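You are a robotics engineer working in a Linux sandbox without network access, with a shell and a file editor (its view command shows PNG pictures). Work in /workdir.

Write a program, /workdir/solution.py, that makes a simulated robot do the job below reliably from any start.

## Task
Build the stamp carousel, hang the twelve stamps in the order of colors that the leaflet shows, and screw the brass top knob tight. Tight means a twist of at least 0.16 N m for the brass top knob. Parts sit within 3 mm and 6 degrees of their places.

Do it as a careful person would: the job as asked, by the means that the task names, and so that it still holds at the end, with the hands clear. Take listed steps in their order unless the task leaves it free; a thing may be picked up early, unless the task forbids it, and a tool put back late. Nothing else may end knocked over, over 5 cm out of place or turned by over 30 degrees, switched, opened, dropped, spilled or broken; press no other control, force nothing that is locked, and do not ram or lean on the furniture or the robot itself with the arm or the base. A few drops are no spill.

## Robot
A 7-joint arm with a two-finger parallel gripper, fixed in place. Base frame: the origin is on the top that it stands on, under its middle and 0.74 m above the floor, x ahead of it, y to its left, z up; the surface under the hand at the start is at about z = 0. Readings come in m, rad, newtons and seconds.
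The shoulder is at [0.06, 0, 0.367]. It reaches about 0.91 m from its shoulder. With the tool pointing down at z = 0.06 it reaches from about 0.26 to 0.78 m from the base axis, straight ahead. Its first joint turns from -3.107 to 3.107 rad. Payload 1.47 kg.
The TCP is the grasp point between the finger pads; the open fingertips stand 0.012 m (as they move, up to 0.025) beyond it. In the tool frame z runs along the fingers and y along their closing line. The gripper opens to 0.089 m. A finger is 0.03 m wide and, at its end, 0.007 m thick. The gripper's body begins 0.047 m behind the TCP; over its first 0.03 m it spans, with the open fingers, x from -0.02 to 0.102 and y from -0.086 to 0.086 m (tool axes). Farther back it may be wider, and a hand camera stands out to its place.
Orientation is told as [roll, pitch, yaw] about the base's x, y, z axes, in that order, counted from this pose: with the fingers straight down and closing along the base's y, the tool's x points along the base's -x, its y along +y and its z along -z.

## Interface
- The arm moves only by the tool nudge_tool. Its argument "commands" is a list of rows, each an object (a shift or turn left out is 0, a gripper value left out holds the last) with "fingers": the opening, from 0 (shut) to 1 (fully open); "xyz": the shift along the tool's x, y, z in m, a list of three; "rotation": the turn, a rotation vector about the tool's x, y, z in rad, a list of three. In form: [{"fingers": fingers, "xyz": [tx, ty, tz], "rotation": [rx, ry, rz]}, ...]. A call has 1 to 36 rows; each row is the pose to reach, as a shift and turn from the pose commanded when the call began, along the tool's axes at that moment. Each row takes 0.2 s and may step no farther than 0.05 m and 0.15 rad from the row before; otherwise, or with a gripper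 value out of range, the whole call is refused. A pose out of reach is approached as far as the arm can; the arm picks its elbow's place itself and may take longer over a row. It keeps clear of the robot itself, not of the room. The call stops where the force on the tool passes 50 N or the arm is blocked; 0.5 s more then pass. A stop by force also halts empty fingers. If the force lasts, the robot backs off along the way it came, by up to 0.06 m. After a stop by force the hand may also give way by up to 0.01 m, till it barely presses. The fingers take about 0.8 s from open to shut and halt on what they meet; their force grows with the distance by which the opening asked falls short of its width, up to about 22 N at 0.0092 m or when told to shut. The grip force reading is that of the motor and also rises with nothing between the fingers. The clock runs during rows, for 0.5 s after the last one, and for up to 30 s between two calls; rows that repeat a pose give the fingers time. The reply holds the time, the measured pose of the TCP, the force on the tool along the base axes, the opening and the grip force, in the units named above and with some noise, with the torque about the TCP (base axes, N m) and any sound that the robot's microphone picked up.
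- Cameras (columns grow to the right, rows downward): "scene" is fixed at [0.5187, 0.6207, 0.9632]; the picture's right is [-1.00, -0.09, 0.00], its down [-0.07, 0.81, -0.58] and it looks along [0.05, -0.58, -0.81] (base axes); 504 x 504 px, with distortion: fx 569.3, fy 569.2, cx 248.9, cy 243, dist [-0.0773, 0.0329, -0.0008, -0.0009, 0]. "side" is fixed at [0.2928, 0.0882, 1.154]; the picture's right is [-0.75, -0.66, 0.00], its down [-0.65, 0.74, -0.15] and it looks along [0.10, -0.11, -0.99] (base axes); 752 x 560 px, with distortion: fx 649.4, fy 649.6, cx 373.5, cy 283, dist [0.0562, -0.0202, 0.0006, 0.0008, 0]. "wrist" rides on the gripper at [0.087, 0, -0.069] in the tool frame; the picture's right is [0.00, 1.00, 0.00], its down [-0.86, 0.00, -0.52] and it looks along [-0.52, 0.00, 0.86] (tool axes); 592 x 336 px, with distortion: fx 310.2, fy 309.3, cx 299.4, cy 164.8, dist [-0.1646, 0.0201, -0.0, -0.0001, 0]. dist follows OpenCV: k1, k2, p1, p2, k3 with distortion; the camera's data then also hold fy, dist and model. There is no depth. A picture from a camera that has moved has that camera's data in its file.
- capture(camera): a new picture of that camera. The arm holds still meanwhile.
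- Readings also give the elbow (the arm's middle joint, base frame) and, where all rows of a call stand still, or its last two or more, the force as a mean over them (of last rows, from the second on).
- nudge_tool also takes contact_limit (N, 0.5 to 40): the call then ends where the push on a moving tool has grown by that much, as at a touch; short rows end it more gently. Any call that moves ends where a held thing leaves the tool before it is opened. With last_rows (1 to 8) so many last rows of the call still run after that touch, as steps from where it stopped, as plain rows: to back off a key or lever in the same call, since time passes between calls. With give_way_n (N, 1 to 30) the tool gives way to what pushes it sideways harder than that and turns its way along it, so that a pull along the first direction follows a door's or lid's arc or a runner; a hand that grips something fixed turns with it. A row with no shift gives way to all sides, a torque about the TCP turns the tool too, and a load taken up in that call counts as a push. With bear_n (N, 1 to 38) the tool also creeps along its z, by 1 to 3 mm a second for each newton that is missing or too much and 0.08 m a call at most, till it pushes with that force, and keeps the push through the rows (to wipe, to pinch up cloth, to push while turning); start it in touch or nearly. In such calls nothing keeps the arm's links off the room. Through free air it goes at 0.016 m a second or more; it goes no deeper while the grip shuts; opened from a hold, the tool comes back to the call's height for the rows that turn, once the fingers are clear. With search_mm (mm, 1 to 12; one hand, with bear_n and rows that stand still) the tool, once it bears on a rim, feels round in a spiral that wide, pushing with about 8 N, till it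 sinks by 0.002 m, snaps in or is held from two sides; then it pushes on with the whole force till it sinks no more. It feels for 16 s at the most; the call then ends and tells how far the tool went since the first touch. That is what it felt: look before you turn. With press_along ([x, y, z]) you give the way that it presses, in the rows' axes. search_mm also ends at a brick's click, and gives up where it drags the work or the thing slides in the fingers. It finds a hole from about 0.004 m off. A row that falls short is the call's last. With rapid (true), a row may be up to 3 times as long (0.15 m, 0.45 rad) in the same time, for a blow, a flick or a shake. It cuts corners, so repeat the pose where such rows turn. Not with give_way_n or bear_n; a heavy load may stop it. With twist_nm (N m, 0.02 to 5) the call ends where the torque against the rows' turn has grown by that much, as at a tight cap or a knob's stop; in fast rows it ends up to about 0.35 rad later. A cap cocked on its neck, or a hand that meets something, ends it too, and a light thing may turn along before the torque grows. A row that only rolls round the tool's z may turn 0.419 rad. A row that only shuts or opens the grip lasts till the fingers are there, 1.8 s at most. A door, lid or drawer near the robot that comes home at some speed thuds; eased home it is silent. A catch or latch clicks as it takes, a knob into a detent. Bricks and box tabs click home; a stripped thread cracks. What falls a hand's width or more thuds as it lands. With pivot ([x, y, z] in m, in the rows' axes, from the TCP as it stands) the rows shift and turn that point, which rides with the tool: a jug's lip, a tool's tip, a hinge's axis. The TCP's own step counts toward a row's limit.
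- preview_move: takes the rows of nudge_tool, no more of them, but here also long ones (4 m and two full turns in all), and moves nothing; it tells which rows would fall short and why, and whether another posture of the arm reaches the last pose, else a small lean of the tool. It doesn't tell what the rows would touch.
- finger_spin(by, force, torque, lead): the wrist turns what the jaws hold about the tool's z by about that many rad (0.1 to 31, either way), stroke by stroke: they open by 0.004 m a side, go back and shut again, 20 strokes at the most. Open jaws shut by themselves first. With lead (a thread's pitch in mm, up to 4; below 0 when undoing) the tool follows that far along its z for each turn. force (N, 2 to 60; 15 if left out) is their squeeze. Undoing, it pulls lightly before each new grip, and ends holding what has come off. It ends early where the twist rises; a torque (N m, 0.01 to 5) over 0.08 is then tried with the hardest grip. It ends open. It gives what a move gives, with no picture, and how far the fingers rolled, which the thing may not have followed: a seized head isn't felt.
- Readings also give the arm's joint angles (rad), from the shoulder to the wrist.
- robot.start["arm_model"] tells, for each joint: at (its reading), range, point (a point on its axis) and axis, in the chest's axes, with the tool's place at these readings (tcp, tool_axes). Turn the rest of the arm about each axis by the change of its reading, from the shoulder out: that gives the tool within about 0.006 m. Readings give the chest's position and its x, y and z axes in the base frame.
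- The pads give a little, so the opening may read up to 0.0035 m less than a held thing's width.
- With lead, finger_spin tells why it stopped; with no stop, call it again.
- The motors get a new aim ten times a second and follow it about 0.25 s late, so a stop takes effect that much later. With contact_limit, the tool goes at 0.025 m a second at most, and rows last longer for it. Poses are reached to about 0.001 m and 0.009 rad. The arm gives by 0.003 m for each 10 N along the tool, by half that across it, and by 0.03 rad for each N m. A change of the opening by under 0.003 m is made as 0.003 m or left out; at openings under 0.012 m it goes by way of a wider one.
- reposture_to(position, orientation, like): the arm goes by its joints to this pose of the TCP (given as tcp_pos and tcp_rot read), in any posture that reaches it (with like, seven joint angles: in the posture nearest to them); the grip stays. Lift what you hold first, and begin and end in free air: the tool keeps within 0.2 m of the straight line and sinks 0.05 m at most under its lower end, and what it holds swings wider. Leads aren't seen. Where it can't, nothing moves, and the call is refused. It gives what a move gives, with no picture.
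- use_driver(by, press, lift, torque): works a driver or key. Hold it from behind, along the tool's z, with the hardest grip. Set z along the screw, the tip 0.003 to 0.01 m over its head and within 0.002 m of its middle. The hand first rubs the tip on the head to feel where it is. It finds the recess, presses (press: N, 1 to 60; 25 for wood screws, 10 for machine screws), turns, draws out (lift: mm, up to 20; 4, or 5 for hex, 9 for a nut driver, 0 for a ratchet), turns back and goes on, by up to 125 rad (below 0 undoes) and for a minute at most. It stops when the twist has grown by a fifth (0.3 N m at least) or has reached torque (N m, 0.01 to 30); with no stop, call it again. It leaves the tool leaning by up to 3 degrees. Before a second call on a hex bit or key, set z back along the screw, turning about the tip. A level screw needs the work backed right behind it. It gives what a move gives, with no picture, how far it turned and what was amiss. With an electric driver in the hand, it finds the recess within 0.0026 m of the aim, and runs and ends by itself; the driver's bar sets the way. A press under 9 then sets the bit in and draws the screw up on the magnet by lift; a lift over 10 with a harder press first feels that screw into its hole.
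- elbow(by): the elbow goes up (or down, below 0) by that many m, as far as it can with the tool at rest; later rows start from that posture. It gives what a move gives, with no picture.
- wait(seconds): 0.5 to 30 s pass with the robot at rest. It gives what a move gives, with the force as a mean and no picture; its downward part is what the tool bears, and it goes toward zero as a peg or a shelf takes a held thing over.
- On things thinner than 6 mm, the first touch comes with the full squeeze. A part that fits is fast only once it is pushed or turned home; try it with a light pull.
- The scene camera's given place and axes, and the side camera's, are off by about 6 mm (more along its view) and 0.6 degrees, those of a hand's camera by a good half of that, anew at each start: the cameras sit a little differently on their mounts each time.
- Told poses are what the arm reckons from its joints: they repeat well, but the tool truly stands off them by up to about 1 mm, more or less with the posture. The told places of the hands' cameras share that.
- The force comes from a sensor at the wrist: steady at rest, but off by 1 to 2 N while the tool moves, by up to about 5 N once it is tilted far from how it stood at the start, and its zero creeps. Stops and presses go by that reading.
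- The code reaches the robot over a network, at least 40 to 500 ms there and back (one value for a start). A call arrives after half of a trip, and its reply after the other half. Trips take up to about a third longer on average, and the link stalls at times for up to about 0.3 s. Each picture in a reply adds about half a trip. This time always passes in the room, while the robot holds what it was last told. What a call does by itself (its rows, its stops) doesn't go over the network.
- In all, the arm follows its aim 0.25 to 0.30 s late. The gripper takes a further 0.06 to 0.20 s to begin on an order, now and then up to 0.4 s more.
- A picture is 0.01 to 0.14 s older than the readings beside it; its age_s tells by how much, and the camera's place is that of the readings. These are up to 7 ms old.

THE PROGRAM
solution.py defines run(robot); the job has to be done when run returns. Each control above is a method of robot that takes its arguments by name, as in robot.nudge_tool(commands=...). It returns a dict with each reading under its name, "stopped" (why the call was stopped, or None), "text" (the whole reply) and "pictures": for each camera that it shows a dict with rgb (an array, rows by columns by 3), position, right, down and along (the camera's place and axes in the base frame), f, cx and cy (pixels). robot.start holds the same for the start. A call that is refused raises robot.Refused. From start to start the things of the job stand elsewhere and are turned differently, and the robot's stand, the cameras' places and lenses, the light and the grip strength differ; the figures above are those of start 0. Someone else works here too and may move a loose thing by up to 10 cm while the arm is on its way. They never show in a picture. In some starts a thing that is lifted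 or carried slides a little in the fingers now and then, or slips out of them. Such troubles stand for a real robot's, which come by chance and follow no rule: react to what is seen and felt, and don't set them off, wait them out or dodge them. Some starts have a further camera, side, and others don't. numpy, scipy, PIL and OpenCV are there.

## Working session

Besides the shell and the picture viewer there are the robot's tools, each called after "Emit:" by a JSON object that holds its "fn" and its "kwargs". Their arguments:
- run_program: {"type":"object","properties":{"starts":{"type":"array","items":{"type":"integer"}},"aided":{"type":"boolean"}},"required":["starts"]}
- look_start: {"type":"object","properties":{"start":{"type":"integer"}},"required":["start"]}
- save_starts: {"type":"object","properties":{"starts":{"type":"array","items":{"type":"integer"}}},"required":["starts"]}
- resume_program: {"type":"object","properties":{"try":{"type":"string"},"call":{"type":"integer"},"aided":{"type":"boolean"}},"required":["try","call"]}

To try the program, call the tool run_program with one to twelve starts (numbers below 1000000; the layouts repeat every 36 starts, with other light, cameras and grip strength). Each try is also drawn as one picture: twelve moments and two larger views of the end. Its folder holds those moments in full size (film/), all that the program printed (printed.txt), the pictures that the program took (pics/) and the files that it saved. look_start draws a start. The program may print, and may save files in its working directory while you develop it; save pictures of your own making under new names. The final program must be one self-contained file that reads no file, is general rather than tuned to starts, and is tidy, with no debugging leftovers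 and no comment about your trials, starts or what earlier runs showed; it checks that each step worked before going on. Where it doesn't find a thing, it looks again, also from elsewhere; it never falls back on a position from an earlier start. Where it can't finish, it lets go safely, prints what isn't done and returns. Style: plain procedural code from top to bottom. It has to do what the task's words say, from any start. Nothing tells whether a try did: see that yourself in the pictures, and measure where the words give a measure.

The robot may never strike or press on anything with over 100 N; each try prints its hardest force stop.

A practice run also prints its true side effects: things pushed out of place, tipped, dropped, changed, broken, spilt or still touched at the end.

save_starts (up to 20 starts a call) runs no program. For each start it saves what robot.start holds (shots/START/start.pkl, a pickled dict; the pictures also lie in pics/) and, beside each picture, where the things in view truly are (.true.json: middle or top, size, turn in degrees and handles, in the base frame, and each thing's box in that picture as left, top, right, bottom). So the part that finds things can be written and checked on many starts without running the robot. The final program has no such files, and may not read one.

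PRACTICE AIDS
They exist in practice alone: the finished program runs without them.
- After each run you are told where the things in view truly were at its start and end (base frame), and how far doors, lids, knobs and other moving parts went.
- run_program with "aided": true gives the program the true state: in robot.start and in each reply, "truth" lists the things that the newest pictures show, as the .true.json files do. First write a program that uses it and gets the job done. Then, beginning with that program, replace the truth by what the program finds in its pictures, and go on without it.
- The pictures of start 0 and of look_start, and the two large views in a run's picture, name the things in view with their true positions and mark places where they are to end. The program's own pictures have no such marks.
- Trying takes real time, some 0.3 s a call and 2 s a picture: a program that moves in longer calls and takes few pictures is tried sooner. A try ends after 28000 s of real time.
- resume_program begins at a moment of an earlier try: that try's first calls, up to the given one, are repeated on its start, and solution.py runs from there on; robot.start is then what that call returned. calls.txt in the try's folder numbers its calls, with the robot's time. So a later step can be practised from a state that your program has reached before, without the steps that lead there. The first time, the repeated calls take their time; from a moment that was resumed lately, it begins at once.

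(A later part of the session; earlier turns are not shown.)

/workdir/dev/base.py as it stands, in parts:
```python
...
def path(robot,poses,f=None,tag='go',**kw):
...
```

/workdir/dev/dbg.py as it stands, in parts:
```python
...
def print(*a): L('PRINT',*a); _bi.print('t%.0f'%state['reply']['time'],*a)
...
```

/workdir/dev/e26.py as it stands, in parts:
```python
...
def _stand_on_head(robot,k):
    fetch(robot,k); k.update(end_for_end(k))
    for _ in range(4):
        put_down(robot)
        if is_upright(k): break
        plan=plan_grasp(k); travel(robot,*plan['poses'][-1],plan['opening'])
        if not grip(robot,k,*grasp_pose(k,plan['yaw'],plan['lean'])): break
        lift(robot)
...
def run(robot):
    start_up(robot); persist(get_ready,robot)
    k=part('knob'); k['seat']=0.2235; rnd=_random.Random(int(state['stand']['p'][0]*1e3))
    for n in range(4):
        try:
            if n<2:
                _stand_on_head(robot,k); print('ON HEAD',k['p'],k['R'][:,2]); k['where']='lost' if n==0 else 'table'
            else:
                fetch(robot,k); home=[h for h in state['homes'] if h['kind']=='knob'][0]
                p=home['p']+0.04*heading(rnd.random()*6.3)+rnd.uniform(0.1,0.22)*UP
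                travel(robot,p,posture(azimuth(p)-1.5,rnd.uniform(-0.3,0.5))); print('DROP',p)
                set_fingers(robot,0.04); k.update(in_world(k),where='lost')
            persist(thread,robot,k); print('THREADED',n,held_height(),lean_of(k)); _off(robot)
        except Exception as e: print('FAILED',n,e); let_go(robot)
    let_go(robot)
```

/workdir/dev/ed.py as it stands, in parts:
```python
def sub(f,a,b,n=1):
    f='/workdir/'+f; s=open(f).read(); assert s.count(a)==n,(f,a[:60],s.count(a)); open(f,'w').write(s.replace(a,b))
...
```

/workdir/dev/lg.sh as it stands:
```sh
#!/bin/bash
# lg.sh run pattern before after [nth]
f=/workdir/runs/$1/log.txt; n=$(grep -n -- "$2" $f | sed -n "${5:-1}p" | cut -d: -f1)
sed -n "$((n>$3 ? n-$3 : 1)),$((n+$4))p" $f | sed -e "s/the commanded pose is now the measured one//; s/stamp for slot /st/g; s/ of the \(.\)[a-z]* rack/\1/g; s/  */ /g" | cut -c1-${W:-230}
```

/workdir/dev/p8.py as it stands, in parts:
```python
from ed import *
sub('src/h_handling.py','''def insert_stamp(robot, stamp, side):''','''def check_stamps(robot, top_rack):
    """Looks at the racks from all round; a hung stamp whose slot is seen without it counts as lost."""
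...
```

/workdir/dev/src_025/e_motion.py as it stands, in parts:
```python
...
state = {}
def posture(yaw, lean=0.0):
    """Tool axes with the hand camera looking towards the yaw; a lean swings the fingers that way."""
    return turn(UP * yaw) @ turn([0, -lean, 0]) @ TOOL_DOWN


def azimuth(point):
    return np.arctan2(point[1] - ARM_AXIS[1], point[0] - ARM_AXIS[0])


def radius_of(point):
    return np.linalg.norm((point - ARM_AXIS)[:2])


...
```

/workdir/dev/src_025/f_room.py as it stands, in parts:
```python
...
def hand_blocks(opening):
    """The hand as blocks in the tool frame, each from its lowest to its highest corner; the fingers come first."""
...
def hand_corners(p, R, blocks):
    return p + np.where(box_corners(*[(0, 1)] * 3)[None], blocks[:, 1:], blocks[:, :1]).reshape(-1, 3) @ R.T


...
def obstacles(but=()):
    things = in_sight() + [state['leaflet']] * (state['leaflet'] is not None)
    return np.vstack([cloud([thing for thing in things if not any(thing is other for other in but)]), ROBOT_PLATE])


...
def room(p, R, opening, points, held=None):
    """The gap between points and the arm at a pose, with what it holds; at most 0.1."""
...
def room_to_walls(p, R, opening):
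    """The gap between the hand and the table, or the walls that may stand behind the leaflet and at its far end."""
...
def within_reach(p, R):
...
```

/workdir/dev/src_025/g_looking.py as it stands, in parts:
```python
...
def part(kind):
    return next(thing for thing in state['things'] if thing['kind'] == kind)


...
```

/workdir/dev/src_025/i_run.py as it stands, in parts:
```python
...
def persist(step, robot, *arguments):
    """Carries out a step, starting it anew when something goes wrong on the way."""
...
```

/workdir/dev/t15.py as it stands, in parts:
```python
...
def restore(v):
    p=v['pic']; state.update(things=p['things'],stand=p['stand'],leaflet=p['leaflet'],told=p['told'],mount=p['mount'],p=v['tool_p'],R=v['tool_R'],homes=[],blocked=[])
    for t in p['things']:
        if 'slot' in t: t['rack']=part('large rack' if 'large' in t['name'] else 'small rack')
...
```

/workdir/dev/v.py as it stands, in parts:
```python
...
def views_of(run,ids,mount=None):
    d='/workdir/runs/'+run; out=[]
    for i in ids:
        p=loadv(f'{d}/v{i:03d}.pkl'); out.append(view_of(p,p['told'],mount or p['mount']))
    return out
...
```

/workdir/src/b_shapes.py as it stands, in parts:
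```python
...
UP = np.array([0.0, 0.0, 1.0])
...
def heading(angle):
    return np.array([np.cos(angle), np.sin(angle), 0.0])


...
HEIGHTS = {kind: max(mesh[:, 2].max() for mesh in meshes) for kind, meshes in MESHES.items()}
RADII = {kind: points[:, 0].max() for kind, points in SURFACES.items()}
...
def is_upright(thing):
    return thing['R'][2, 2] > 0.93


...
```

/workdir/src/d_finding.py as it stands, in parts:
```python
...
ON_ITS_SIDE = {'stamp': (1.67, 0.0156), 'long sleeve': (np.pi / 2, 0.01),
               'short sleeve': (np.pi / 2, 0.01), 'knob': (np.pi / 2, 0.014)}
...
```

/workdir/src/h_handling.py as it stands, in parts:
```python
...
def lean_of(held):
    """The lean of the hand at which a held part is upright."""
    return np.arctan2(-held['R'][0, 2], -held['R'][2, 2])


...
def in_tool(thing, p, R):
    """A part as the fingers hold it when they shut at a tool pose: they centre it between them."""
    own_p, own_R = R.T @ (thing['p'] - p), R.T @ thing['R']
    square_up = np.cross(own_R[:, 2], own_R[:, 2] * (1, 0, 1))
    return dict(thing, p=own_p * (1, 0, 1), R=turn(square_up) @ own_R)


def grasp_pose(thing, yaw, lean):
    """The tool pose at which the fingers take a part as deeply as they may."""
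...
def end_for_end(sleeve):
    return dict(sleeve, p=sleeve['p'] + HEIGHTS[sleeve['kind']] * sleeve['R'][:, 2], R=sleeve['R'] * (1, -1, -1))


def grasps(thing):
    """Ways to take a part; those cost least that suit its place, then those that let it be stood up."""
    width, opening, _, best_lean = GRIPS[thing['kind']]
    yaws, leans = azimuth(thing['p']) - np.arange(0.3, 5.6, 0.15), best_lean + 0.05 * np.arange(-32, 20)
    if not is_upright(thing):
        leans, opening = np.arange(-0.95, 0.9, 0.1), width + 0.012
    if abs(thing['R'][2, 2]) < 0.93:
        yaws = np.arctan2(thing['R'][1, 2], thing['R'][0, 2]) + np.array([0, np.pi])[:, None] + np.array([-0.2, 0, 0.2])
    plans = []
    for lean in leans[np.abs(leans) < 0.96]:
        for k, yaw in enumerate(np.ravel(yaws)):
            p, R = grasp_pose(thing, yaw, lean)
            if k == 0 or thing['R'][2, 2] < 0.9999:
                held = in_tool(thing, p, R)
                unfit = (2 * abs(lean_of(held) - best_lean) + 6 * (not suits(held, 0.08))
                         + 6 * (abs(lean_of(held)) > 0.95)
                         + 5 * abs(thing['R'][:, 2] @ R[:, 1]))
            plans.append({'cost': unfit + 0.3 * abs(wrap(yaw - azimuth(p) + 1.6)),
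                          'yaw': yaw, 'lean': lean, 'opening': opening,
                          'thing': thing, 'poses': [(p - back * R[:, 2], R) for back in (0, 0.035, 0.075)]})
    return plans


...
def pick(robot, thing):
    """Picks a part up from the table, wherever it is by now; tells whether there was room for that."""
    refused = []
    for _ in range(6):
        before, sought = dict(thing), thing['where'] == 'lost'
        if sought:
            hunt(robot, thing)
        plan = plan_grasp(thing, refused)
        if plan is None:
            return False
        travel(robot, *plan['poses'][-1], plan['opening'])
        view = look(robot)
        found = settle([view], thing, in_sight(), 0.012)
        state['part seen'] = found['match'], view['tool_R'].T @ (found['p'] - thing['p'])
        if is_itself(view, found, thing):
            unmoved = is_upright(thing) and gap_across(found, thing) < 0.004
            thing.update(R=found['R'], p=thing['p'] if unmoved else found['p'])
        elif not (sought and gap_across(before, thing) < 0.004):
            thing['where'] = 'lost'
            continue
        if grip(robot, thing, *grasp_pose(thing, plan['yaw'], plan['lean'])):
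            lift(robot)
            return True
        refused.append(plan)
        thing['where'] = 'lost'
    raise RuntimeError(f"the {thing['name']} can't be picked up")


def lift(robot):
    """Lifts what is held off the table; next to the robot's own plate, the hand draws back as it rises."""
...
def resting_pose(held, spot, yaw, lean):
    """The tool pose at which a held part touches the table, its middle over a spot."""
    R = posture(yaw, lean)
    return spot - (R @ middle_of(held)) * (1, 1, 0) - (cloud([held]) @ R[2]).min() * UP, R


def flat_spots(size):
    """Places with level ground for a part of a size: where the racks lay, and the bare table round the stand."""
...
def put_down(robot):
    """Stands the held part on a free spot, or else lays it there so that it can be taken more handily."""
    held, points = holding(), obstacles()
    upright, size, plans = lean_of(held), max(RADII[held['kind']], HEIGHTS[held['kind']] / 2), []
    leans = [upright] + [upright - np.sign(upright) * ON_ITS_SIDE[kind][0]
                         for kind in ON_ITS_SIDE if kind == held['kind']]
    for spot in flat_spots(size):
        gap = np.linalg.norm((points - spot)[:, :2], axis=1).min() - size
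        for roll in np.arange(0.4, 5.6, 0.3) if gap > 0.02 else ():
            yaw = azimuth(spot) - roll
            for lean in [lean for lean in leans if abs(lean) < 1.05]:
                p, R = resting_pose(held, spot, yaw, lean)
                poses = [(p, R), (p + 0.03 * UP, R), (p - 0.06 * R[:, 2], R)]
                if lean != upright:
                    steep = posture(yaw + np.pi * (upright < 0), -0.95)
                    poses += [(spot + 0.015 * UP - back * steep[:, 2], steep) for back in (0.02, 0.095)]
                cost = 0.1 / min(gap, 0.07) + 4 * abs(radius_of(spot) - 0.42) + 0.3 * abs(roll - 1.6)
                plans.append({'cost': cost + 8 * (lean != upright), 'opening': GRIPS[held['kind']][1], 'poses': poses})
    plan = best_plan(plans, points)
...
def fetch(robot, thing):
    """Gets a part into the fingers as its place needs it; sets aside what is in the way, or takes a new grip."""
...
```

```bash
cd /workdir; W=200 bash dev/lg.sh 026_start35 'PRINT DROP' 0 45 1; echo ......; W=200 bash dev/lg.sh 026_start23 'PRINT FAILED 0' 40 3 1
```

```text
PRINT DROP [0.591 0.4162 0.1102]
 [70] nudge1 t209 [0.592, 0.4161, 0.1101] [0.0, -0.06, -0.83] F [0.4, -0.1, 0.3] w 0.0397 q [0.6, 1.0, 0.1, 1.2, -0.1, 1.0, -1.6]
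> thread knob@[0.5931 0.415 0.0816]
>> fetch knob@[0.5931 0.415 0.0816]
>>> pick knob@[0.5931 0.415 0.0816]
>>>> hunt knob@[0.5931 0.415 0.0816]
 [71] nudge6 t211 [0.5262, 0.4453, 0.2341] [0.0, -0.06, -0.44] F [0.4, -0.2, 0.0] w 0.0883 q [0.7, 0.7, 0.1, 1.4, -0.2, 1.1, -1.8]
 [72] picture v023 wrist 
 [73] nudge6 t214 [0.556, 0.4776, 0.2336] [-0.0, -0.06, -1.05] F [-0.1, -0.5, -0.4] w 0.0883 q [0.8, 0.9, 0.0, 0.9, -0.1, 1.3, -1.3]
 [74] picture v024 wrist 
 [75] nudge9 t219 [0.5835, 0.3856, 0.1612] [-0.01, -0.06, -1.89] F [0.5, 0.1, 0.3] w 0.0883 q [0.7, 0.8, -0.1, 1.3, 0.1, 1.1, -0.6]
 [76] picture v025 wrist 
 [77] nudge12 t223 [0.5548, 0.3736, 0.1618] [0.0, -0.06, -0.49] F [0.4, -0.3, 0.3] w 0.0883 q [0.5, 0.7, 0.1, 1.6, -0.2, 0.9, -1.9]
 [78] picture v026 wrist 
<<<< hunt 1 stray seen: knob@[0.5766 0.3623 0.0274] 0.9628 knob@[0.5773 0.3623 0.027 ] 0.9598 [ 0.0064 -0.0086 -0.9999]
>>>> plan_grasp knob@[0.5773 0.3623 0.027 ]
<<<< plan_grasp {'cost': 17.203, 'yaw': -2.239, 'lean': -0.75, 'opening': 0.04, 'room': 0.022}
 [79] nudge17 t230 [0.54, 0.3154, 0.0992] [0.0, 0.75, -2.24] F [-0.9, -0.2, -0.5] w 0.0397 q [-0.2, 0.9, 0.9, 2.3, 0.3, -0.5, -1.1]
 [80] picture v027 wrist 
 [81] nudge17 t234 [0.5723, 0.3571, 0.0439] [0.0, 0.75, -2.23] F [-1.0, -0.6, -0.6] w 0.0397 q [-0.1, 1.1, 0.8, 2.0, 0.3, -0.5, -1.1]
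 [82] nudge1 t236 [0.5724, 0.3567, 0.0439] [-0.01, 0.75, -2.24] F [-1.0, -0.6, -0.3] w 0.0276 q [-0.1, 1.1, 0.8, 2.0, 0.3, -0.5, -1.1]
>>>> lift
 [83] nudge6 t238 [0.5722, 0.3568, 0.1087] [-0.01, 0.75, -2.24] F [-1.1, -0.7, -1.5] w 0.0276 q [-0.1, 0.9, 0.8, 2.1, 0.4, -0.4, -1.1]
<<<< lift part seen: 0.8974 [ 0.0006 -0.0001 0.0004]
<<< pick True
>>> put_down
PRINT Trying again: there is no room to put the knob down.
> thread knob@[-0.0055 0. 0.0178]
>> fetch knob@[-0.0055 0. 0.0178]
>>> put_down
PRINT Trying again: there is no room to put the knob down.
> thread knob@[-0.0055 0. 0.0178]
>> fetch knob@[-0.0055 0. 0.0178]
>>> put_down
PRINT Trying again: there is no room to put the knob down.
> thread knob@[-0.0055 0. 0.0178]
>> fetch knob@[-0.0055 0. 0.0178]
>>> put_down
PRINT Trying again: there is no room to put the knob down.
> thread knob@[-0.0055 0. 0.0178]
>> fetch knob@[-0.0055 0. 0.0178]
>>> put_down
PRINT Trying again: there is no room to put the knob down.
> thread knob@[-0.0055 0. 0.0178]
>> fetch knob@[-0.0055 0. 0.0178]
>>> put_down
......
 [25] nudge10 t71 [0.5122, 0.134, 0.3075] [-0.0, -0.06, -2.24] F [0.1, -0.4, 0.0] w 0.0888 q [0.1, 0.1, 0.2, 2.0, -0.0, 1.1, -0.6]
 [26] picture v009 wrist 
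 [27] nudge12 t74 [0.4878, 0.1312, 0.3073] [0.0, -0.06, -0.83] F [0.4, -0.1, -0.3] w 0.0888 q [0.1, -0.1, 0.2, 2.2, -0.0, 1.0, -2.0]
 [28] picture v010 wrist 
<< measure_rod rod seen: 0.8953 0.8953 [-0. 0. 0.] [0.5016 0.1177 0. ]
large rack@[0.7789 0.3124 0.004 ] m0.91 small rack@[0.5913 0.3116 0.004 ] m0.89 dish@[0.6824 0.1832 0.004 ] m0.82 stamp@[ 0.3975 -0.1273 0.004 ] m0.86 stamp@[ 0.4412 -0.0835 0.004 ] m0.87 stamp@[ 0.39
mount [ 0.0018 -0.001 0.0006] [-0.0078 0.0001 0.0035]
> read_leaflet
 [29] nudge15 t109 [0.2954, -0.3051, 0.1915] [0.0, -0.18, -1.68] F [0.3, 0.0, 0.0] w 0.0888 q [-0.5, -0.1, -0.4, 2.6, -0.4, 0.5, -2.0]
 [30] picture v011 wrist 
large rack@[0.7789 0.3124 0.004 ] m0.91 small rack@[0.5913 0.3116 0.004 ] m0.89 dish@[0.6824 0.1832 0.004 ] m0.82 st1s@[ 0.3975 -0.1273 0.004 ] m0.86 st6l@[ 0.4412 -0.0835 0.004 ] m0.87 st4l@[ 0.3976 
mount [ 0.0018 -0.001 0.0006] [-0.0078 0.0001 0.0035]
> fetch knob@[0.7217 0.4545 0.004 ]
>> pick knob@[0.7217 0.4545 0.004 ]
>>> plan_grasp knob@[0.7217 0.4545 0.004 ]
<<< plan_grasp {'cost': 1.365, 'yaw': -2.548, 'lean': -0.45, 'opening': 0.046, 'room': 0.036}
 [31] nudge29 t116 [0.6929, 0.4319, 0.1044] [0.0, 0.44, -2.55] F [0.2, -0.3, -0.5] w 0.046 q [0.6, 1.1, -0.0, 1.2, 0.0, 0.4, -0.0]
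 [32] picture v012 wrist 
 [33] nudge16 t121 [0.7178, 0.4514, 0.0368] [-0.0, 0.45, -2.55] F [0.3, -0.4, 0.1] w 0.046 q [0.6, 1.4, -0.0, 0.8, 0.0, 0.5, -0.0]
 [34] nudge1 t122 [0.7178, 0.4514, 0.0367] [-0.0, 0.45, -2.55] F [0.2, -0.5, 0.0] w 0.0 q [0.6, 1.4, -0.0, 0.8, 0.0, 0.5, -0.0]
 [35] nudge1 t124 [0.7178, 0.4514, 0.0366] [-0.0, 0.45, -2.55] F [0.5, -0.4, -0.1] w 0.046 q [0.6, 1.4, -0.0, 0.8, 0.0, 0.5, -0.0]
 [36] nudge2 t126 [0.6951, 0.4371, 0.0909] [-0.0, 0.46, -2.55] F [0.5, -0.4, 0.1] w 0.046 q [0.6, 1.1, -0.0, 1.2, 0.0, 0.4, -0.0]
>>> hunt knob@[0.7217 0.4545 0.004 ]
 [37] nudge20 t130 [0.6007, 0.4955, 0.2086] [-0.0, -0.31, -0.33] F [0.2, 0.4, 0.2] w 0.0888 q [0.7, 1.0, 0.2, 0.9, -0.5, 1.2, -1.8]
 [38] picture v013 wrist 
 [39] nudge6 t133 [0.5466, 0.4486, 0.1719] [0.0, -0.56, 0.03] F [0.8, 0.2, -0.1] w 0.0888 q [0.7, 0.6, 0.1, 1.7, -0.9, 0.5, -1.6]
 [40] picture v014 wrist 
 [41] nudge7 t138 [0.6395, 0.4056, 0.1497] [-0.0, -0.3, -0.57] F [0.5, 0.1, 0.1] w 0.0888 q [0.6, 1.0, 0.2, 1.1, -0.5, 1.0, -1.6]
 [42] picture v015 wrist 
 [43] nudge7 t141 [0.6653, 0.3712, 0.1614] [0.0, -0.06, 0.14] F [0.5, -0.4, -0.1] w 0.0888 q [0.4, 1.1, 0.4, 1.0, -0.4, 1.1, -2.6]
 [44] picture v016 wrist 
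<<< hunt part seen: 0.9668 [ 0.0017 -0.0008 0.0008] 1 stray seen: knob@[0.6898 0.3751 0.0034] 0.8769 knob@[0.6892 0.375 0.004 ] 0.9238 [0. 0. 1.]
>>> plan_grasp knob@[0.6892 0.375 0.004 ]
<<< plan_grasp {'cost': 0.818, 'yaw': -0.663, 'lean': 0.35, 'opening': 0.046, 'room': 0.011}
 [45] nudge9 t146 [0.6668, 0.3936, 0.1081] [-0.0, -0.35, -0.66] F [0.3, 0.3, 0.1] w 0.046 q [0.6, 1.2, 0.1, 0.9, -0.5, 1.0, -1.6]
 [46] picture v017 wrist 
 [47] nudge17 t151 [0.6857, 0.3765, 0.0357] [-0.0, -0.35, -0.66] F [0.4, 0.2, 0.2] w 0.046 q [0.6, 1.4, 0.1, 0.7, -0.5, 1.0, -1.6]
 [48] nudge1 t153 [0.6853, 0.3769, 0.0349] [-0.0, -0.35, -0.66] F [0.3, 0.3, 0.3] w 0.0281 q [0.6, 1.4, 0.1, 0.7, -0.5, 1.0, -1.6]
>>> lift
 [49] nudge6 t154 [0.6849, 0.3766, 0.0847] [-0.0, -0.35, -0.66] F [0.5, 0.3, 0.0] w 0.0 q [0.6, 1.2, 0.1, 0.8, -0.5, 1.0, -1.6] stopped in row 5: the held thing left the tool; 
PRINT FAILED 0 the knob slipped out of the fingers
> let_go
 [50] nudge11 t164 [0.6828, 0.3755, 0.3086] [-0.0, -0.35, -0.66] F [0.1, 0.2, -0.1] w 0.0 q [0.6, 1.2, 0.1, 0.4, -0.4, 1.6, -1.8] out of reach, approached as far as the arm can: row 9 (row 9: the arm 
< let_go part seen: 0.9262 [-0.0005 0.0006 0.0002]
```

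```bash
cd /workdir/dev && cat > t51.py <<'E'
import os; os.chdir('/workdir')
import sys; sys.path.insert(0,'/workdir/dev')
from t15 import *
import collections
def plans_for(held):
    points=obstacles(); upright,size,plans=lean_of(held), max(RADII[held['kind']], HEIGHTS[held['kind']] / 2), []
    leans=[upright]+[upright-np.sign(upright)*ON_ITS_SIDE[held['kind']][0]]
    why=collections.Counter()
    for spot in flat_spots(size):
        gap=np.linalg.norm((points - spot)[:, :2], axis=1).min() - size
        if gap<=0.02: why['gap']+=1; continue
        for roll in np.arange(0.4, 5.6, 0.3):
            yaw=azimuth(spot)-roll
            for lean in [l for l in leans if abs(l)<1.05]:
                p,R=resting_pose(held,spot,yaw,lean)
                poses=[(p, R), (p + 0.03 * UP, R), (p - 0.06 * R[:, 2], R)]
                steep = posture(yaw + np.pi * (upright < 0), -0.95)
                poses += [(spot + 0.015 * UP - back * steep[:, 2], steep) for back in (0.02, 0.095)]
                bad=[('reach',k) for k,q in enumerate(poses) if not within_reach(*q)] or [('wall',k) for k,q in enumerate(poses) if room_to_walls(*q,0.046)<0.002] or [('room',k) for k,q in enumerate(poses) if room(*q,0.046,points)<0.002]
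                why[bad[0] if bad else 'ok']+=1
    return upright,leans,why
v=views_of('026_start35',(27,))[0]; restore(v)
state['homes']=[dict(t) for t in views_of('026_start35',(12,))[0]['pic']['things']]
k=part('knob')
for lean in (-0.95,-0.75,-0.55,0.55,0.75,0.95):
    h=dict(in_tool(k,*grasp_pose(k,-2.239,lean)),where='hand'); k['where']='hand'
    print(lean,*plans_for(h))
for t in state['things']:
    if t is not k: t['where']='gone'
for lean in (-0.95,-0.75,-0.55,0.55,0.75,0.95):
    h=dict(in_tool(k,*grasp_pose(k,-2.239,lean)),where='hand'); print(lean,*plans_for(h))
for lean in np.arange(-1.05,1.1,0.15): 
    h=dict(in_tool(k,*grasp_pose(k,-2.239,-0.75)),where='hand'); p,R=resting_pose(h,np.array([0.4,0.2,0]),0,lean); print(round(lean,2),round(p[2],4),round(hand_corners(p,R,hand_blocks(0.046)[4:])[:,2].min(),4), round(hand_corners(p,R,hand_blocks(0.028)[:2])[:,2].min(),4))
E
python t51.py
```

```text
-0.95 2.188806056998145 [np.float64(2.188806056998145), np.float64(0.6180097302032483)] Counter({('reach', 3): 69, ('reach', 0): 42, ('room', 0): 32, ('room', 3): 22, ('wall', 0): 22, ('wall', 3): 13, 'gap': 11, ('reach', 2): 11, 'ok': 8, ('reach', 4): 8, ('room', 4): 3, ('room', 2): 2, ('wall', 2): 1, ('wall', 4): 1})
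-0.75 2.3888060569981446 [np.float64(2.3888060569981446), np.float64(0.8180097302032481)] Counter({('wall', 0): 95, ('reach', 3): 69, ('reach', 0): 57, 'gap': 11, ('reach', 4): 8, ('reach', 2): 5})
-0.55 2.588806056998145 [np.float64(2.588806056998145), np.float64(1.0180097302032483)] Counter({('wall', 0): 93, ('reach', 3): 69, ('reach', 0): 62, 'gap': 11, ('reach', 4): 8, ('reach', 2): 2})
0.55 -2.5943792501814418 [np.float64(-2.5943792501814418), np.float64(-1.0235829233865452)] Counter({('reach', 0): 73, ('reach', 3): 51, ('room', 0): 44, ('reach', 2): 15, ('room', 3): 14, 'gap': 11, ('wall', 3): 10, ('wall', 0): 9, ('reach', 4): 8, 'ok': 5, ('room', 2): 3, ('room', 4): 1, ('wall', 2): 1})
0.75 -2.3943792501814416 [np.float64(-2.3943792501814416), np.float64(-0.823582923386545)] Counter({('reach', 0): 70, ('reach', 3): 53, ('room', 0): 30, ('room', 3): 22, ('wall', 0): 14, ('wall', 3): 12, 'gap': 11, 'ok': 11, ('reach', 2): 10, ('reach', 4): 8, ('room', 4): 2, ('room', 2): 2})
0.95 -2.194379250181442 [np.float64(-2.194379250181442), np.float64(-0.6235829233865453)] Counter({('reach', 0): 63, ('reach', 3): 53, ('room', 3): 27, ('room', 0): 22, ('wall', 0): 19, 'ok': 15, ('wall', 3): 15, 'gap': 11, ('reach', 2): 10, ('reach', 4): 8, ('room', 4): 2})
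-0.95 2.188806056998145 [np.float64(2.188806056998145), np.float64(0.6180097302032483)] Counter({('reach', 3): 97, ('reach', 0): 74, 'ok': 52, ('room', 3): 34, ('reach', 4): 28, ('room', 0): 28, ('wall', 0): 22, ('wall', 3): 14, ('reach', 2): 13, ('wall', 4): 6, ('room', 4): 5, ('wall', 2): 3, 'gap': 3, ('room', 2): 2})
-0.75 2.3888060569981446 [np.float64(2.3888060569981446), np.float64(0.8180097302032481)] Counter({('wall', 0): 145, ('reach', 0): 101, ('reach', 3): 97, ('reach', 4): 22, ('reach', 2): 13, 'gap': 3})
-0.55 2.588806056998145 [np.float64(2.588806056998145), np.float64(1.0180097302032483)] Counter({('wall', 0): 133, ('reach', 0): 118, ('reach', 3): 97, ('reach', 4): 16, ('reach', 2): 14, 'gap': 3})
0.55 -2.5943792501814418 [np.float64(-2.5943792501814418), np.float64(-1.0235829233865452)] Counter({('reach', 0): 115, ('reach', 3): 95, ('room', 0): 42, 'ok': 28, ('reach', 2): 27, ('room', 3): 19, ('reach', 4): 14, ('wall', 3): 11, ('wall', 0): 10, ('room', 2): 7, ('wall', 2): 4, ('wall', 4): 3, ('room', 4): 3, 'gap': 3})
0.75 -2.3943792501814416 [np.float64(-2.3943792501814416), np.float64(-0.823582923386545)] Counter({('reach', 3): 103, ('reach', 0): 94, 'ok': 38, ('room', 0): 31, ('room', 3): 29, ('reach', 2): 26, ('reach', 4): 16, ('wall', 0): 15, ('wall', 3): 14, ('wall', 4): 4, ('room', 4): 4, 'gap': 3, ('room', 2): 3, ('wall', 2): 1})
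0.95 -2.194379250181442 [np.float64(-2.194379250181442), np.float64(-0.6235829233865453)] Counter({('reach', 3): 109, ('reach', 0): 85, 'ok': 48, ('room', 3): 32, ('room', 0): 26, ('wall', 0): 19, ('wall', 3): 17, ('reach', 2): 16, ('reach', 4): 16, ('wall', 4): 4, ('room', 4): 4, 'gap': 3, ('wall', 2): 2})
-1.05 0.0369 0.0297 0.0116
-0.9 0.039 0.035 0.012
-0.75 0.0406 0.0398 0.0124
-0.6 0.0415 0.0439 0.0128
-0.45 0.0419 0.0474 0.0133
-0.3 0.0422 0.0506 0.0143
-0.15 0.0418 0.053 0.0152
0.0 0.0411 0.0549 0.0165
0.15 0.0395 0.0508 0.013
0.3 0.0371 0.0455 0.0091
0.45 0.0338 0.0392 0.0051
0.6 0.0297 0.0274 0.0009
0.75 0.025 0.0045 -0.0033
0.9 0.0208 -0.0175 -0.0063
1.05 0.0177 -0.0375 -0.0076
```

```bash
cd /workdir/dev && python - <<'E'
from ed import *
sub('src/h_handling.py',"""                         + 6 * (abs(lean_of(held)) > 0.95)
""","""                         + 6 * (abs(lean_of(held)) > 0.95) + 6 * (not -2.55 < lean_of(held) < 2.25)
""")
sub('src/h_handling.py',"""    leans = [upright] + [upright - np.sign(upright) * ON_ITS_SIDE[kind][0]
                         for kind in ON_ITS_SIDE if kind == held['kind']]
""","""    leans = [upright] if abs(upright) < 1.05 else []
    if held['kind'] in ON_ITS_SIDE and abs(upright) > 0.6:
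        leans.append(np.clip(upright - np.sign(upright) * ON_ITS_SIDE[held['kind']][0], -1.0, 0.62))
""")
sub('src/h_handling.py',"for lean in [lean for lean in leans if abs(lean) < 1.05]:","for lean in leans:")
sub('dev/e26.py',"""    fetch(robot,k); k.update(end_for_end(k))
    for _ in range(4):
        put_down(robot)
        if is_upright(k): break
""","""    persist(fetch,robot,k); put_down(robot); k.update(end_for_end(k))
    for _ in range(3):
        if is_upright(k): break
""")
sub('dev/e26.py',"""        lift(robot)
def _off""","""        lift(robot); put_down(robot)
def _off""")
sub('dev/e26.py',"""                fetch(robot,k); home=[h for h in state['homes'] if h['kind']=='knob'][0]
                p=home['p']+0.04*heading(rnd.random()*6.3)+rnd.uniform(0.1,0.22)*UP
""","""                persist(fetch,robot,k); home=[h for h in state['homes'] if h['kind']=='knob'][0]
                p=home['p']+0.03*heading(rnd.random()*6.3)+rnd.uniform(0.08,0.13)*UP
                p=p-max(radius_of(p)-0.66,0)*heading(azimuth(p))
""")
E
cd .. && ./mk.sh dev/e26.py
```

```text
2012 solution.py
```

Emit:
{"fn": "run_program", "kwargs": {"starts": [23,2,8,13,30,35], "aided": true}}

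```text
start 23: the program ran to its end; ended at 3086 s after 1353 calls; force stops 0; side effects: none; picture: runs/027_start23/film.png
truly, at the start (base frame, m): carousel stand middle [0.503, 0.117, 0.115], turned -138.0 degrees; long sleeve middle [0.274, 0.009, 0.029], turned -135.0 degrees; large stamp rack middle [0.78, 0.312, 0.014], turned -139.0 degrees; red stamp middle [0.267, -0.173, 0.032], turned -135.0 degrees; orange stamp middle [0.355, -0.173, 0.032], turned -135.0 degrees; yellow stamp middle [0.311, -0.041, 0.032], turned -135.0 degrees; green stamp middle [0.399, -0.041, 0.032], turned -135.0 degrees; teal stamp middle [0.223, -0.129, 0.032], turned -135.0 degrees; blue stamp middle [0.443, -0.085, 0.032], turned -135.0 degrees; purple stamp middle [0.311, -0.129, 0.032], turned -135.0 degrees; pink stamp middle [0.311, -0.216, 0.032], turned -135.0 degrees; long sleeve middle [0.217, -0.047, 0.029], turned -135.0 degrees; small stamp rack middle [0.592, 0.311, 0.014], turned -139.0 degrees; black stamp middle [0.399, -0.129, 0.032], turned -135.0 degrees; white stamp middle [0.267, -0.085, 0.032], turned -135.0 degrees; brown stamp middle [0.355, -0.085, 0.032], turned -135.0 degrees
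truly, at the end (base frame, m): carousel stand middle [0.503, 0.117, 0.115], turned -138.0 degrees; long sleeve middle [0.274, 0.009, 0.029], turned -135.0 degrees; large stamp rack middle [0.78, 0.312, 0.014], turned -139.0 degrees; red stamp middle [0.267, -0.173, 0.032], turned -135.0 degrees; orange stamp middle [0.355, -0.173, 0.032], turned -135.0 degrees; yellow stamp middle [0.311, -0.041, 0.032], turned -135.0 degrees; green stamp middle [0.399, -0.041, 0.032], turned -135.0 degrees; teal stamp middle [0.223, -0.129, 0.032], turned -135.0 degrees; blue stamp middle [0.443, -0.085, 0.032], turned -135.0 degrees; purple stamp middle [0.311, -0.129, 0.032], turned -135.0 degrees; pink stamp middle [0.311, -0.216, 0.032], turned -135.0 degrees; long sleeve middle [0.217, -0.047, 0.029], turned -135.0 degrees; small stamp rack middle [0.592, 0.311, 0.014], turned -139.0 degrees; black stamp middle [0.399, -0.129, 0.032], turned -135.0 degrees; white stamp middle [0.267, -0.085, 0.032], turned -135.0 degrees; brown stamp middle [0.355, -0.085, 0.032], turned -135.0 degrees
t208 ON HEAD [0.35   0.2674 0.0139] [ 0.0894 -0.996   0.0012]
t593 Trying again: the arm was stopped on its way: stopped in row 24: the arm was blocked (forearm on something outside); the commanded pose is now the measured one.
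t854 Trying again: the knob can't be gripped as its place needs.
t1136 Trying again: the knob can't be gripped as its place needs.
t1195 Trying again: the knob slipped out of the fingers.
t1426 Trying again: the knob can't be gripped as its place needs.
t1662 FAILED 0 the knob can't be gripped as its place needs
t1902 Trying again: the knob can't be gripped as its place needs.
t2058 Trying again: the knob slipped out of the fingers.
t2110 Trying again: the knob slipped out of the fingers.
t2218 ON HEAD [0.3499 0.2677 0.0139] [ 0.0922 -0.9957 -0.0038]
t2342 Trying again: the knob slipped out of the fingers.
t2578 Trying again: the knob can't be gripped as its place needs.
t2801 Trying again: the knob can't be gripped as its place needs.
t3055 FAILED 1 picture cap
t3067 FAILED 2 picture cap
t3079 FAILED 3 picture cap

start 2: the program ran to its end; ended at 2962 s after 1363 calls; force stops 0; side effects: none; picture: runs/027_start2/film.png
truly, at the start (base frame, m): carousel stand middle [0.314, -0.335, 0.115], turned -174.0 degrees; long sleeve middle [0.1, -0.237, 0.029], turned -180.0 degrees; large stamp rack middle [0.675, -0.392, 0.014], turned -180.0 degrees; red stamp middle [-0.033, -0.361, 0.032], turned -180.0 degrees; orange stamp middle [0.029, -0.423, 0.032], turned -180.0 degrees; yellow stamp middle [0.091, -0.299, 0.032], turned -180.0 degrees; green stamp middle [0.153, -0.361, 0.032], turned -180.0 degrees; teal stamp middle [-0.033, -0.299, 0.032], turned -180.0 degrees; blue stamp middle [0.153, -0.423, 0.032], turned -180.0 degrees; purple stamp middle [0.029, -0.361, 0.032], turned -180.0 degrees; pink stamp middle [-0.033, -0.423, 0.032], turned -180.0 degrees; long sleeve middle [0.02, -0.237, 0.029], turned -180.0 degrees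; small stamp rack middle [0.532, -0.27, 0.014], turned -180.0 degrees; black stamp middle [0.091, -0.423, 0.032], turned -180.0 degrees; white stamp middle [0.029, -0.299, 0.032], turned -180.0 degrees; brown stamp middle [0.091, -0.361, 0.032], turned -180.0 degrees
truly, at the end (base frame, m): carousel stand middle [0.314, -0.335, 0.115], turned -174.0 degrees; long sleeve middle [0.1, -0.237, 0.029], turned -180.0 degrees; large stamp rack middle [0.675, -0.392, 0.014], turned -180.0 degrees; red stamp middle [-0.033, -0.361, 0.032], turned -180.0 degrees; orange stamp middle [0.029, -0.423, 0.032], turned -180.0 degrees; yellow stamp middle [0.091, -0.299, 0.032], turned -180.0 degrees; green stamp middle [0.153, -0.361, 0.032], turned -180.0 degrees; teal stamp middle [-0.033, -0.299, 0.032], turned -180.0 degrees; blue stamp middle [0.153, -0.423, 0.032], turned -180.0 degrees; purple stamp middle [0.029, -0.361, 0.032], turned -180.0 degrees; pink stamp middle [-0.033, -0.423, 0.032], turned -180.0 degrees; long sleeve middle [0.02, -0.237, 0.029], turned -180.0 degrees; small stamp rack middle [0.532, -0.27, 0.014], turned -180.0 degrees; black stamp middle [0.091, -0.423, 0.032], turned -180.0 degrees; white stamp middle [0.029, -0.299, 0.032], turned -180.0 degrees; brown stamp middle [0.091, -0.361, 0.032], turned -180.0 degrees
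t189 ON HEAD [ 0.3989 -0.1404  0.014 ] [-0.8659 -0.5002 -0.0018]
t441 Trying again: the knob can't be gripped as its place needs.
t572 Trying again: the knob slipped out of the fingers.
t694 Trying again: the knob slipped out of the fingers.
t881 Trying again: the knob can't be gripped as its place needs.
t974 Trying again: the knob slipped out of the fingers.
t1019 THREADED 0 0.22319760699762609 -0.00500000999985
t1042 FAILED 1 the knob slipped out of the fingers
t1084 DROP [ 0.6876 -0.2044  0.0896]
t1268 Trying again: the knob can't be gripped as its place needs.
t1436 Trying again: the knob can't be gripped as its place needs.
t1604 Trying again: the knob can't be gripped as its place needs.
t1771 Trying again: the knob can't be gripped as its place needs.
t1939 Trying again: the knob can't be gripped as its place needs.
t2109 FAILED 2 the knob can't be gripped as its place needs
t2160 Trying again: the knob slipped out of the fingers.
t2343 Trying again: the knob can't be gripped as its place needs.
t2514 Trying again: the knob can't be gripped as its place needs.
t2686 Trying again: the knob can't be gripped as its place needs.
t2856 Trying again: the knob can't be gripped as its place needs.
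t2949 FAILED 3 the knob slipped out of the fingers

start 8: the program ran to its end; ended at 4353 s after 2049 calls; force stops 0; side effects: none; picture: runs/027_start8/film.png
truly, at the start (base frame, m): carousel stand middle [0.4, 0.026, 0.115], turned -153.0 degrees; long sleeve middle [0.203, -0.062, 0.029], turned -135.0 degrees; large stamp rack middle [0.675, 0.251, 0.014], turned -130.0 degrees; red stamp middle [0.197, -0.243, 0.032], turned -135.0 degrees; orange stamp middle [0.284, -0.243, 0.032], turned -135.0 degrees; yellow stamp middle [0.24, -0.112, 0.032], turned -135.0 degrees; green stamp middle [0.328, -0.112, 0.032], turned -135.0 degrees; teal stamp middle [0.153, -0.199, 0.032], turned -135.0 degrees; blue stamp middle [0.372, -0.156, 0.032], turned -135.0 degrees; purple stamp middle [0.24, -0.199, 0.032], turned -135.0 degrees; pink stamp middle [0.24, -0.287, 0.032], turned -135.0 degrees; long sleeve middle [0.146, -0.118, 0.029], turned -135.0 degrees; small stamp rack middle [0.49, 0.22, 0.014], turned -130.0 degrees; black stamp middle [0.328, -0.199, 0.032], turned -135.0 degrees; white stamp middle [0.197, -0.156, 0.032], turned -135.0 degrees; brown stamp middle [0.284, -0.156, 0.032], turned -135.0 degrees
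truly, at the end (base frame, m): carousel stand middle [0.4, 0.026, 0.115], turned -153.0 degrees; long sleeve middle [0.203, -0.062, 0.029], turned -135.0 degrees; large stamp rack middle [0.675, 0.251, 0.014], turned -130.0 degrees; red stamp middle [0.197, -0.243, 0.032], turned -135.0 degrees; orange stamp middle [0.284, -0.243, 0.032], turned -135.0 degrees; yellow stamp middle [0.24, -0.112, 0.032], turned -135.0 degrees; green stamp middle [0.328, -0.112, 0.032], turned -135.0 degrees; teal stamp middle [0.153, -0.199, 0.032], turned -135.0 degrees; blue stamp middle [0.372, -0.156, 0.032], turned -135.0 degrees; purple stamp middle [0.24, -0.199, 0.032], turned -135.0 degrees; pink stamp middle [0.24, -0.287, 0.032], turned -135.0 degrees; long sleeve middle [0.146, -0.118, 0.029], turned -135.0 degrees; small stamp rack middle [0.49, 0.22, 0.014], turned -130.0 degrees; black stamp middle [0.328, -0.199, 0.032], turned -135.0 degrees; white stamp middle [0.197, -0.156, 0.032], turned -135.0 degrees; brown stamp middle [0.284, -0.156, 0.032], turned -135.0 degrees
t189 ON HEAD [0.3436 0.2287 0.0138] [ 0.9401 -0.341   0.0002]
t384 Trying again: the knob can't be gripped as its place needs.
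t552 Trying again: the knob can't be gripped as its place needs.
t720 Trying again: the knob can't be gripped as its place needs.
t888 Trying again: the knob can't be gripped as its place needs.
t1058 Trying again: the knob can't be gripped as its place needs.
t1226 FAILED 0 the knob can't be gripped as its place needs
t1413 Trying again: the knob can't be gripped as its place needs.
t1585 Trying again: the knob can't be gripped as its place needs.
t1755 Trying again: the knob can't be gripped as its place needs.
t1924 Trying again: the knob can't be gripped as its place needs.
t2094 Trying again: the knob can't be gripped as its place needs.
t2266 FAILED 1 the knob can't be gripped as its place needs
t2450 Trying again: the knob can't be gripped as its place needs.
t2623 Trying again: the knob can't be gripped as its place needs.
t2798 Trying again: the knob can't be gripped as its place needs.
t2967 Trying again: the knob can't be gripped as its place needs.
t3135 Trying again: the knob can't be gripped as its place needs.
t3301 FAILED 2 the knob can't be gripped as its place needs
t3486 Trying again: the knob can't be gripped as its place needs.
t3655 Trying again: the knob can't be gripped as its place needs.
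t3824 Trying again: the knob can't be gripped as its place needs.
t3993 Trying again: the knob can't be gripped as its place needs.
t4159 Trying again: the knob can't be gripped as its place needs.
t4330 FAILED 3 the knob can't be gripped as its place needs

start 13: the program ran to its end; ended at 3036 s after 1181 calls; force stops 0; side effects: none; picture: runs/027_start13/film.png
truly, at the start (base frame, m): carousel stand middle [0.544, 0.06, 0.115], turned -141.0 degrees; long sleeve middle [0.309, -0.026, 0.029], turned -135.0 degrees; large stamp rack middle [0.825, 0.262, 0.014], turned -133.0 degrees; red stamp middle [0.303, -0.208, 0.032], turned -135.0 degrees; orange stamp middle [0.39, -0.208, 0.032], turned -135.0 degrees; yellow stamp middle [0.346, -0.076, 0.032], turned -135.0 degrees; green stamp middle [0.434, -0.076, 0.032], turned -135.0 degrees; teal stamp middle [0.259, -0.164, 0.032], turned -135.0 degrees; blue stamp middle [0.478, -0.12, 0.032], turned -135.0 degrees; purple stamp middle [0.346, -0.164, 0.032], turned -135.0 degrees; pink stamp middle [0.346, -0.252, 0.032], turned -135.0 degrees; long sleeve middle [0.252, -0.083, 0.029], turned -135.0 degrees; small stamp rack middle [0.638, 0.24, 0.014], turned -133.0 degrees; black stamp middle [0.434, -0.164, 0.032], turned -135.0 degrees; white stamp middle [0.303, -0.12, 0.032], turned -135.0 degrees; brown stamp middle [0.39, -0.12, 0.032], turned -135.0 degrees
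truly, at the end (base frame, m): carousel stand middle [0.463, 0.139, 0.115], turned -134.0 degrees; long sleeve middle [0.309, -0.026, 0.029], turned -135.0 degrees; large stamp rack middle [0.831, 0.26, 0.014], turned -134.0 degrees; red stamp middle [0.303, -0.208, 0.032], turned -135.0 degrees; orange stamp middle [0.39, -0.208, 0.032], turned -135.0 degrees; yellow stamp middle [0.346, -0.076, 0.032], turned -135.0 degrees; green stamp middle [0.434, -0.076, 0.032], turned -135.0 degrees; teal stamp middle [0.259, -0.164, 0.032], turned -135.0 degrees; blue stamp middle [0.478, -0.12, 0.032], turned -135.0 degrees; purple stamp middle [0.346, -0.164, 0.032], turned -135.0 degrees; pink stamp middle [0.346, -0.252, 0.032], turned -135.0 degrees; long sleeve middle [0.252, -0.083, 0.029], turned -135.0 degrees; small stamp rack middle [0.644, 0.238, 0.014], turned -133.0 degrees; black stamp middle [0.434, -0.164, 0.032], turned -135.0 degrees; white stamp middle [0.303, -0.12, 0.032], turned -135.0 degrees; brown stamp middle [0.39, -0.12, 0.032], turned -135.0 degrees
t224 ON HEAD [0.3476 0.2442 0.0139] [ 0.9999 -0.0167 -0.0008]
t446 Trying again: the knob can't be gripped as its place needs.
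t652 Trying again: the knob can't be gripped as its place needs.
t854 Trying again: the knob can't be gripped as its place needs.
t1058 Trying again: the knob can't be gripped as its place needs.
t1262 Trying again: the knob can't be gripped as its place needs.
t1284 FAILED 0 the knob slipped out of the fingers
t1538 Trying again: the knob can't be gripped as its place needs.
t1739 Trying again: the knob can't be gripped as its place needs.
t1851 Trying again: the knob slipped out of the fingers.
t2074 Trying again: the knob can't be gripped as its place needs.
t2188 Trying again: the knob slipped out of the fingers.
t2410 FAILED 1 the knob can't be gripped as its place needs
t2629 Trying again: the knob can't be gripped as its place needs.
t2697 Trying again: the knob slipped out of the fingers.
t2868 Trying again: the knob slipped out of the fingers.
t2913 DROP [0.6333 0.3269 0.0877]
t2959 THREADED 2 0.22094588745704477 0.3430692067986835
t2966 DROP [0.6203 0.3489 0.1314]
t3014 THREADED 3 0.222100201266154 0.0019999999999999996
t3026 ['heard: thud']
t3026 While letting go: the knob slipped out of the fingers.

start 30: the program ran to its end; ended at 3318 s after 1540 calls; force stops 0; side effects: none; picture: runs/027_start30/film.png
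truly, at the start (base frame, m): carousel stand middle [0.397, -0.361, 0.115], turned 168.0 degrees; long sleeve middle [0.2, -0.237, 0.029], turned -180.0 degrees; large stamp rack middle [0.75, -0.393, 0.014], turned 161.0 degrees; red stamp middle [0.067, -0.361, 0.032], turned -180.0 degrees; orange stamp middle [0.129, -0.423, 0.032], turned -180.0 degrees; yellow stamp middle [0.191, -0.299, 0.032], turned -180.0 degrees; green stamp middle [0.253, -0.361, 0.032], turned -180.0 degrees; teal stamp middle [0.067, -0.299, 0.032], turned -180.0 degrees; blue stamp middle [0.253, -0.423, 0.032], turned -180.0 degrees; purple stamp middle [0.129, -0.361, 0.032], turned -180.0 degrees; pink stamp middle [0.067, -0.423, 0.032], turned -180.0 degrees; long sleeve middle [0.12, -0.237, 0.029], turned -180.0 degrees; small stamp rack middle [0.656, -0.23, 0.014], turned 161.0 degrees; black stamp middle [0.191, -0.423, 0.032], turned -180.0 degrees; white stamp middle [0.129, -0.299, 0.032], turned -180.0 degrees; brown stamp middle [0.191, -0.361, 0.032], turned -180.0 degrees
truly, at the end (base frame, m): carousel stand middle [0.397, -0.361, 0.115], turned 168.0 degrees; long sleeve middle [0.2, -0.237, 0.029], turned -180.0 degrees; large stamp rack middle [0.75, -0.393, 0.014], turned 161.0 degrees; red stamp middle [0.067, -0.361, 0.032], turned -180.0 degrees; orange stamp middle [0.129, -0.423, 0.032], turned -180.0 degrees; yellow stamp middle [0.191, -0.299, 0.032], turned -180.0 degrees; green stamp middle [0.253, -0.361, 0.032], turned -180.0 degrees; teal stamp middle [0.067, -0.299, 0.032], turned -180.0 degrees; blue stamp middle [0.253, -0.423, 0.032], turned -180.0 degrees; purple stamp middle [0.129, -0.361, 0.032], turned -180.0 degrees; pink stamp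 middle [0.067, -0.423, 0.032], turned -180.0 degrees; long sleeve middle [0.12, -0.237, 0.029], turned -180.0 degrees; small stamp rack middle [0.655, -0.231, 0.014], turned 160.0 degrees; black stamp middle [0.191, -0.423, 0.032], turned -180.0 degrees; white stamp middle [0.129, -0.299, 0.032], turned -180.0 degrees; brown stamp middle [0.191, -0.361, 0.032], turned -180.0 degrees
t187 ON HEAD [ 0.42   -0.1505  0.014 ] [-0.6807 -0.7326  0.0002]
t397 Trying again: the knob can't be gripped as its place needs.
t562 Trying again: the knob can't be gripped as its place needs.
t653 Trying again: the knob slipped out of the fingers.
t744 THREADED 0 0.22310015080101187 0.002
t815 ON HEAD [ 0.4206 -0.1494  0.014 ] [-0.6829 -0.7305 -0.0008]
t968 Trying again: the knob can't be gripped as its place needs.
t1131 Trying again: the knob can't be gripped as its place needs.
t1293 Trying again: the knob slipped out of the fingers.
t1520 Trying again: the knob can't be gripped as its place needs.
t1682 Trying again: the knob can't be gripped as its place needs.
t1845 FAILED 1 the knob can't be gripped as its place needs
t2023 Trying again: the knob can't be gripped as its place needs.
t2169 Trying again: the knob slipped out of the fingers.
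t2310 Trying again: the knob slipped out of the fingers.
t2400 DROP [ 0.683  -0.2179  0.1054]
t2669 Trying again: the knob didn't go down to its seat.
t2695 Trying again: the knob slipped out of the fingers.
t2725 Trying again: the knob slipped out of the fingers.
t2951 Trying again: the knob can't be gripped as its place needs.
t3059 Trying again: the knob slipped out of the fingers.
t3210 FAILED 2 the knob slipped out of the fingers
t3250 DROP [ 0.6872 -0.2056  0.1199]
t3252 ['heard: thud']
t3294 THREADED 3 0.22173479068492485 -0.15222483494394193

start 35: the program ran to its end; ended at 730 s after 297 calls; force stops 0; side effects: none; picture: runs/027_start35/film.png
truly, at the start (base frame, m): carousel stand middle [0.429, 0.0, 0.115], turned -128.0 degrees; long sleeve middle [0.203, -0.062, 0.029], turned -135.0 degrees; large stamp rack middle [0.666, 0.24, 0.014], turned -133.0 degrees; red stamp middle [0.197, -0.243, 0.032], turned -135.0 degrees; orange stamp middle [0.284, -0.243, 0.032], turned -135.0 degrees; yellow stamp middle [0.24, -0.112, 0.032], turned -135.0 degrees; green stamp middle [0.328, -0.112, 0.032], turned -135.0 degrees; teal stamp middle [0.153, -0.199, 0.032], turned -135.0 degrees; blue stamp middle [0.372, -0.156, 0.032], turned -135.0 degrees; purple stamp middle [0.24, -0.199, 0.032], turned -135.0 degrees; pink stamp middle [0.24, -0.287, 0.032], turned -135.0 degrees; long sleeve middle [0.146, -0.118, 0.029], turned -135.0 degrees; small stamp rack middle [0.479, 0.217, 0.014], turned -133.0 degrees; black stamp middle [0.328, -0.199, 0.032], turned -135.0 degrees; white stamp middle [0.197, -0.156, 0.032], turned -135.0 degrees; brown stamp middle [0.284, -0.156, 0.032], turned -135.0 degrees
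truly, at the end (base frame, m): carousel stand middle [0.41, 0.072, 0.115], turned -116.0 degrees; long sleeve middle [0.203, -0.062, 0.029], turned -135.0 degrees; large stamp rack middle [0.666, 0.24, 0.014], turned -133.0 degrees; red stamp middle [0.197, -0.243, 0.032], turned -135.0 degrees; orange stamp middle [0.284, -0.243, 0.032], turned -135.0 degrees; yellow stamp middle [0.24, -0.112, 0.032], turned -135.0 degrees; green stamp middle [0.328, -0.112, 0.032], turned -135.0 degrees; teal stamp middle [0.153, -0.199, 0.032], turned -135.0 degrees; blue stamp middle [0.372, -0.156, 0.032], turned -135.0 degrees; purple stamp middle [0.24, -0.199, 0.032], turned -135.0 degrees; pink stamp middle [0.24, -0.287, 0.032], turned -135.0 degrees; long sleeve middle [0.146, -0.118, 0.029], turned -135.0 degrees; small stamp rack middle [0.48, 0.218, 0.014], turned -133.0 degrees; black stamp middle [0.328, -0.199, 0.032], turned -135.0 degrees; white stamp middle [0.197, -0.156, 0.032], turned -135.0 degrees; brown stamp middle [0.284, -0.156, 0.032], turned -135.0 degrees
t230 ON HEAD [0.3249 0.1775 0.    ] [0. 0. 1.]
t359 THREADED 0 0.22290309105084782 2.1684141028271533e-19
t430 ON HEAD [0.3251 0.178  0.    ] [0. 0. 1.]
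t500 Trying again: the knob didn't go down to its seat.
t618 THREADED 1 0.22259883686829277 0.007000000000000001
t625 DROP [0.5844 0.4007 0.0866]
t664 THREADED 2 0.22112800236114072 0.0040382955930481305
t672 DROP [0.6153 0.3567 0.0965]
t710 THREADED 3 0.22007485108863575 0.0032901217763106273
t720 While letting go: the knob slipped out of the fingers.
```

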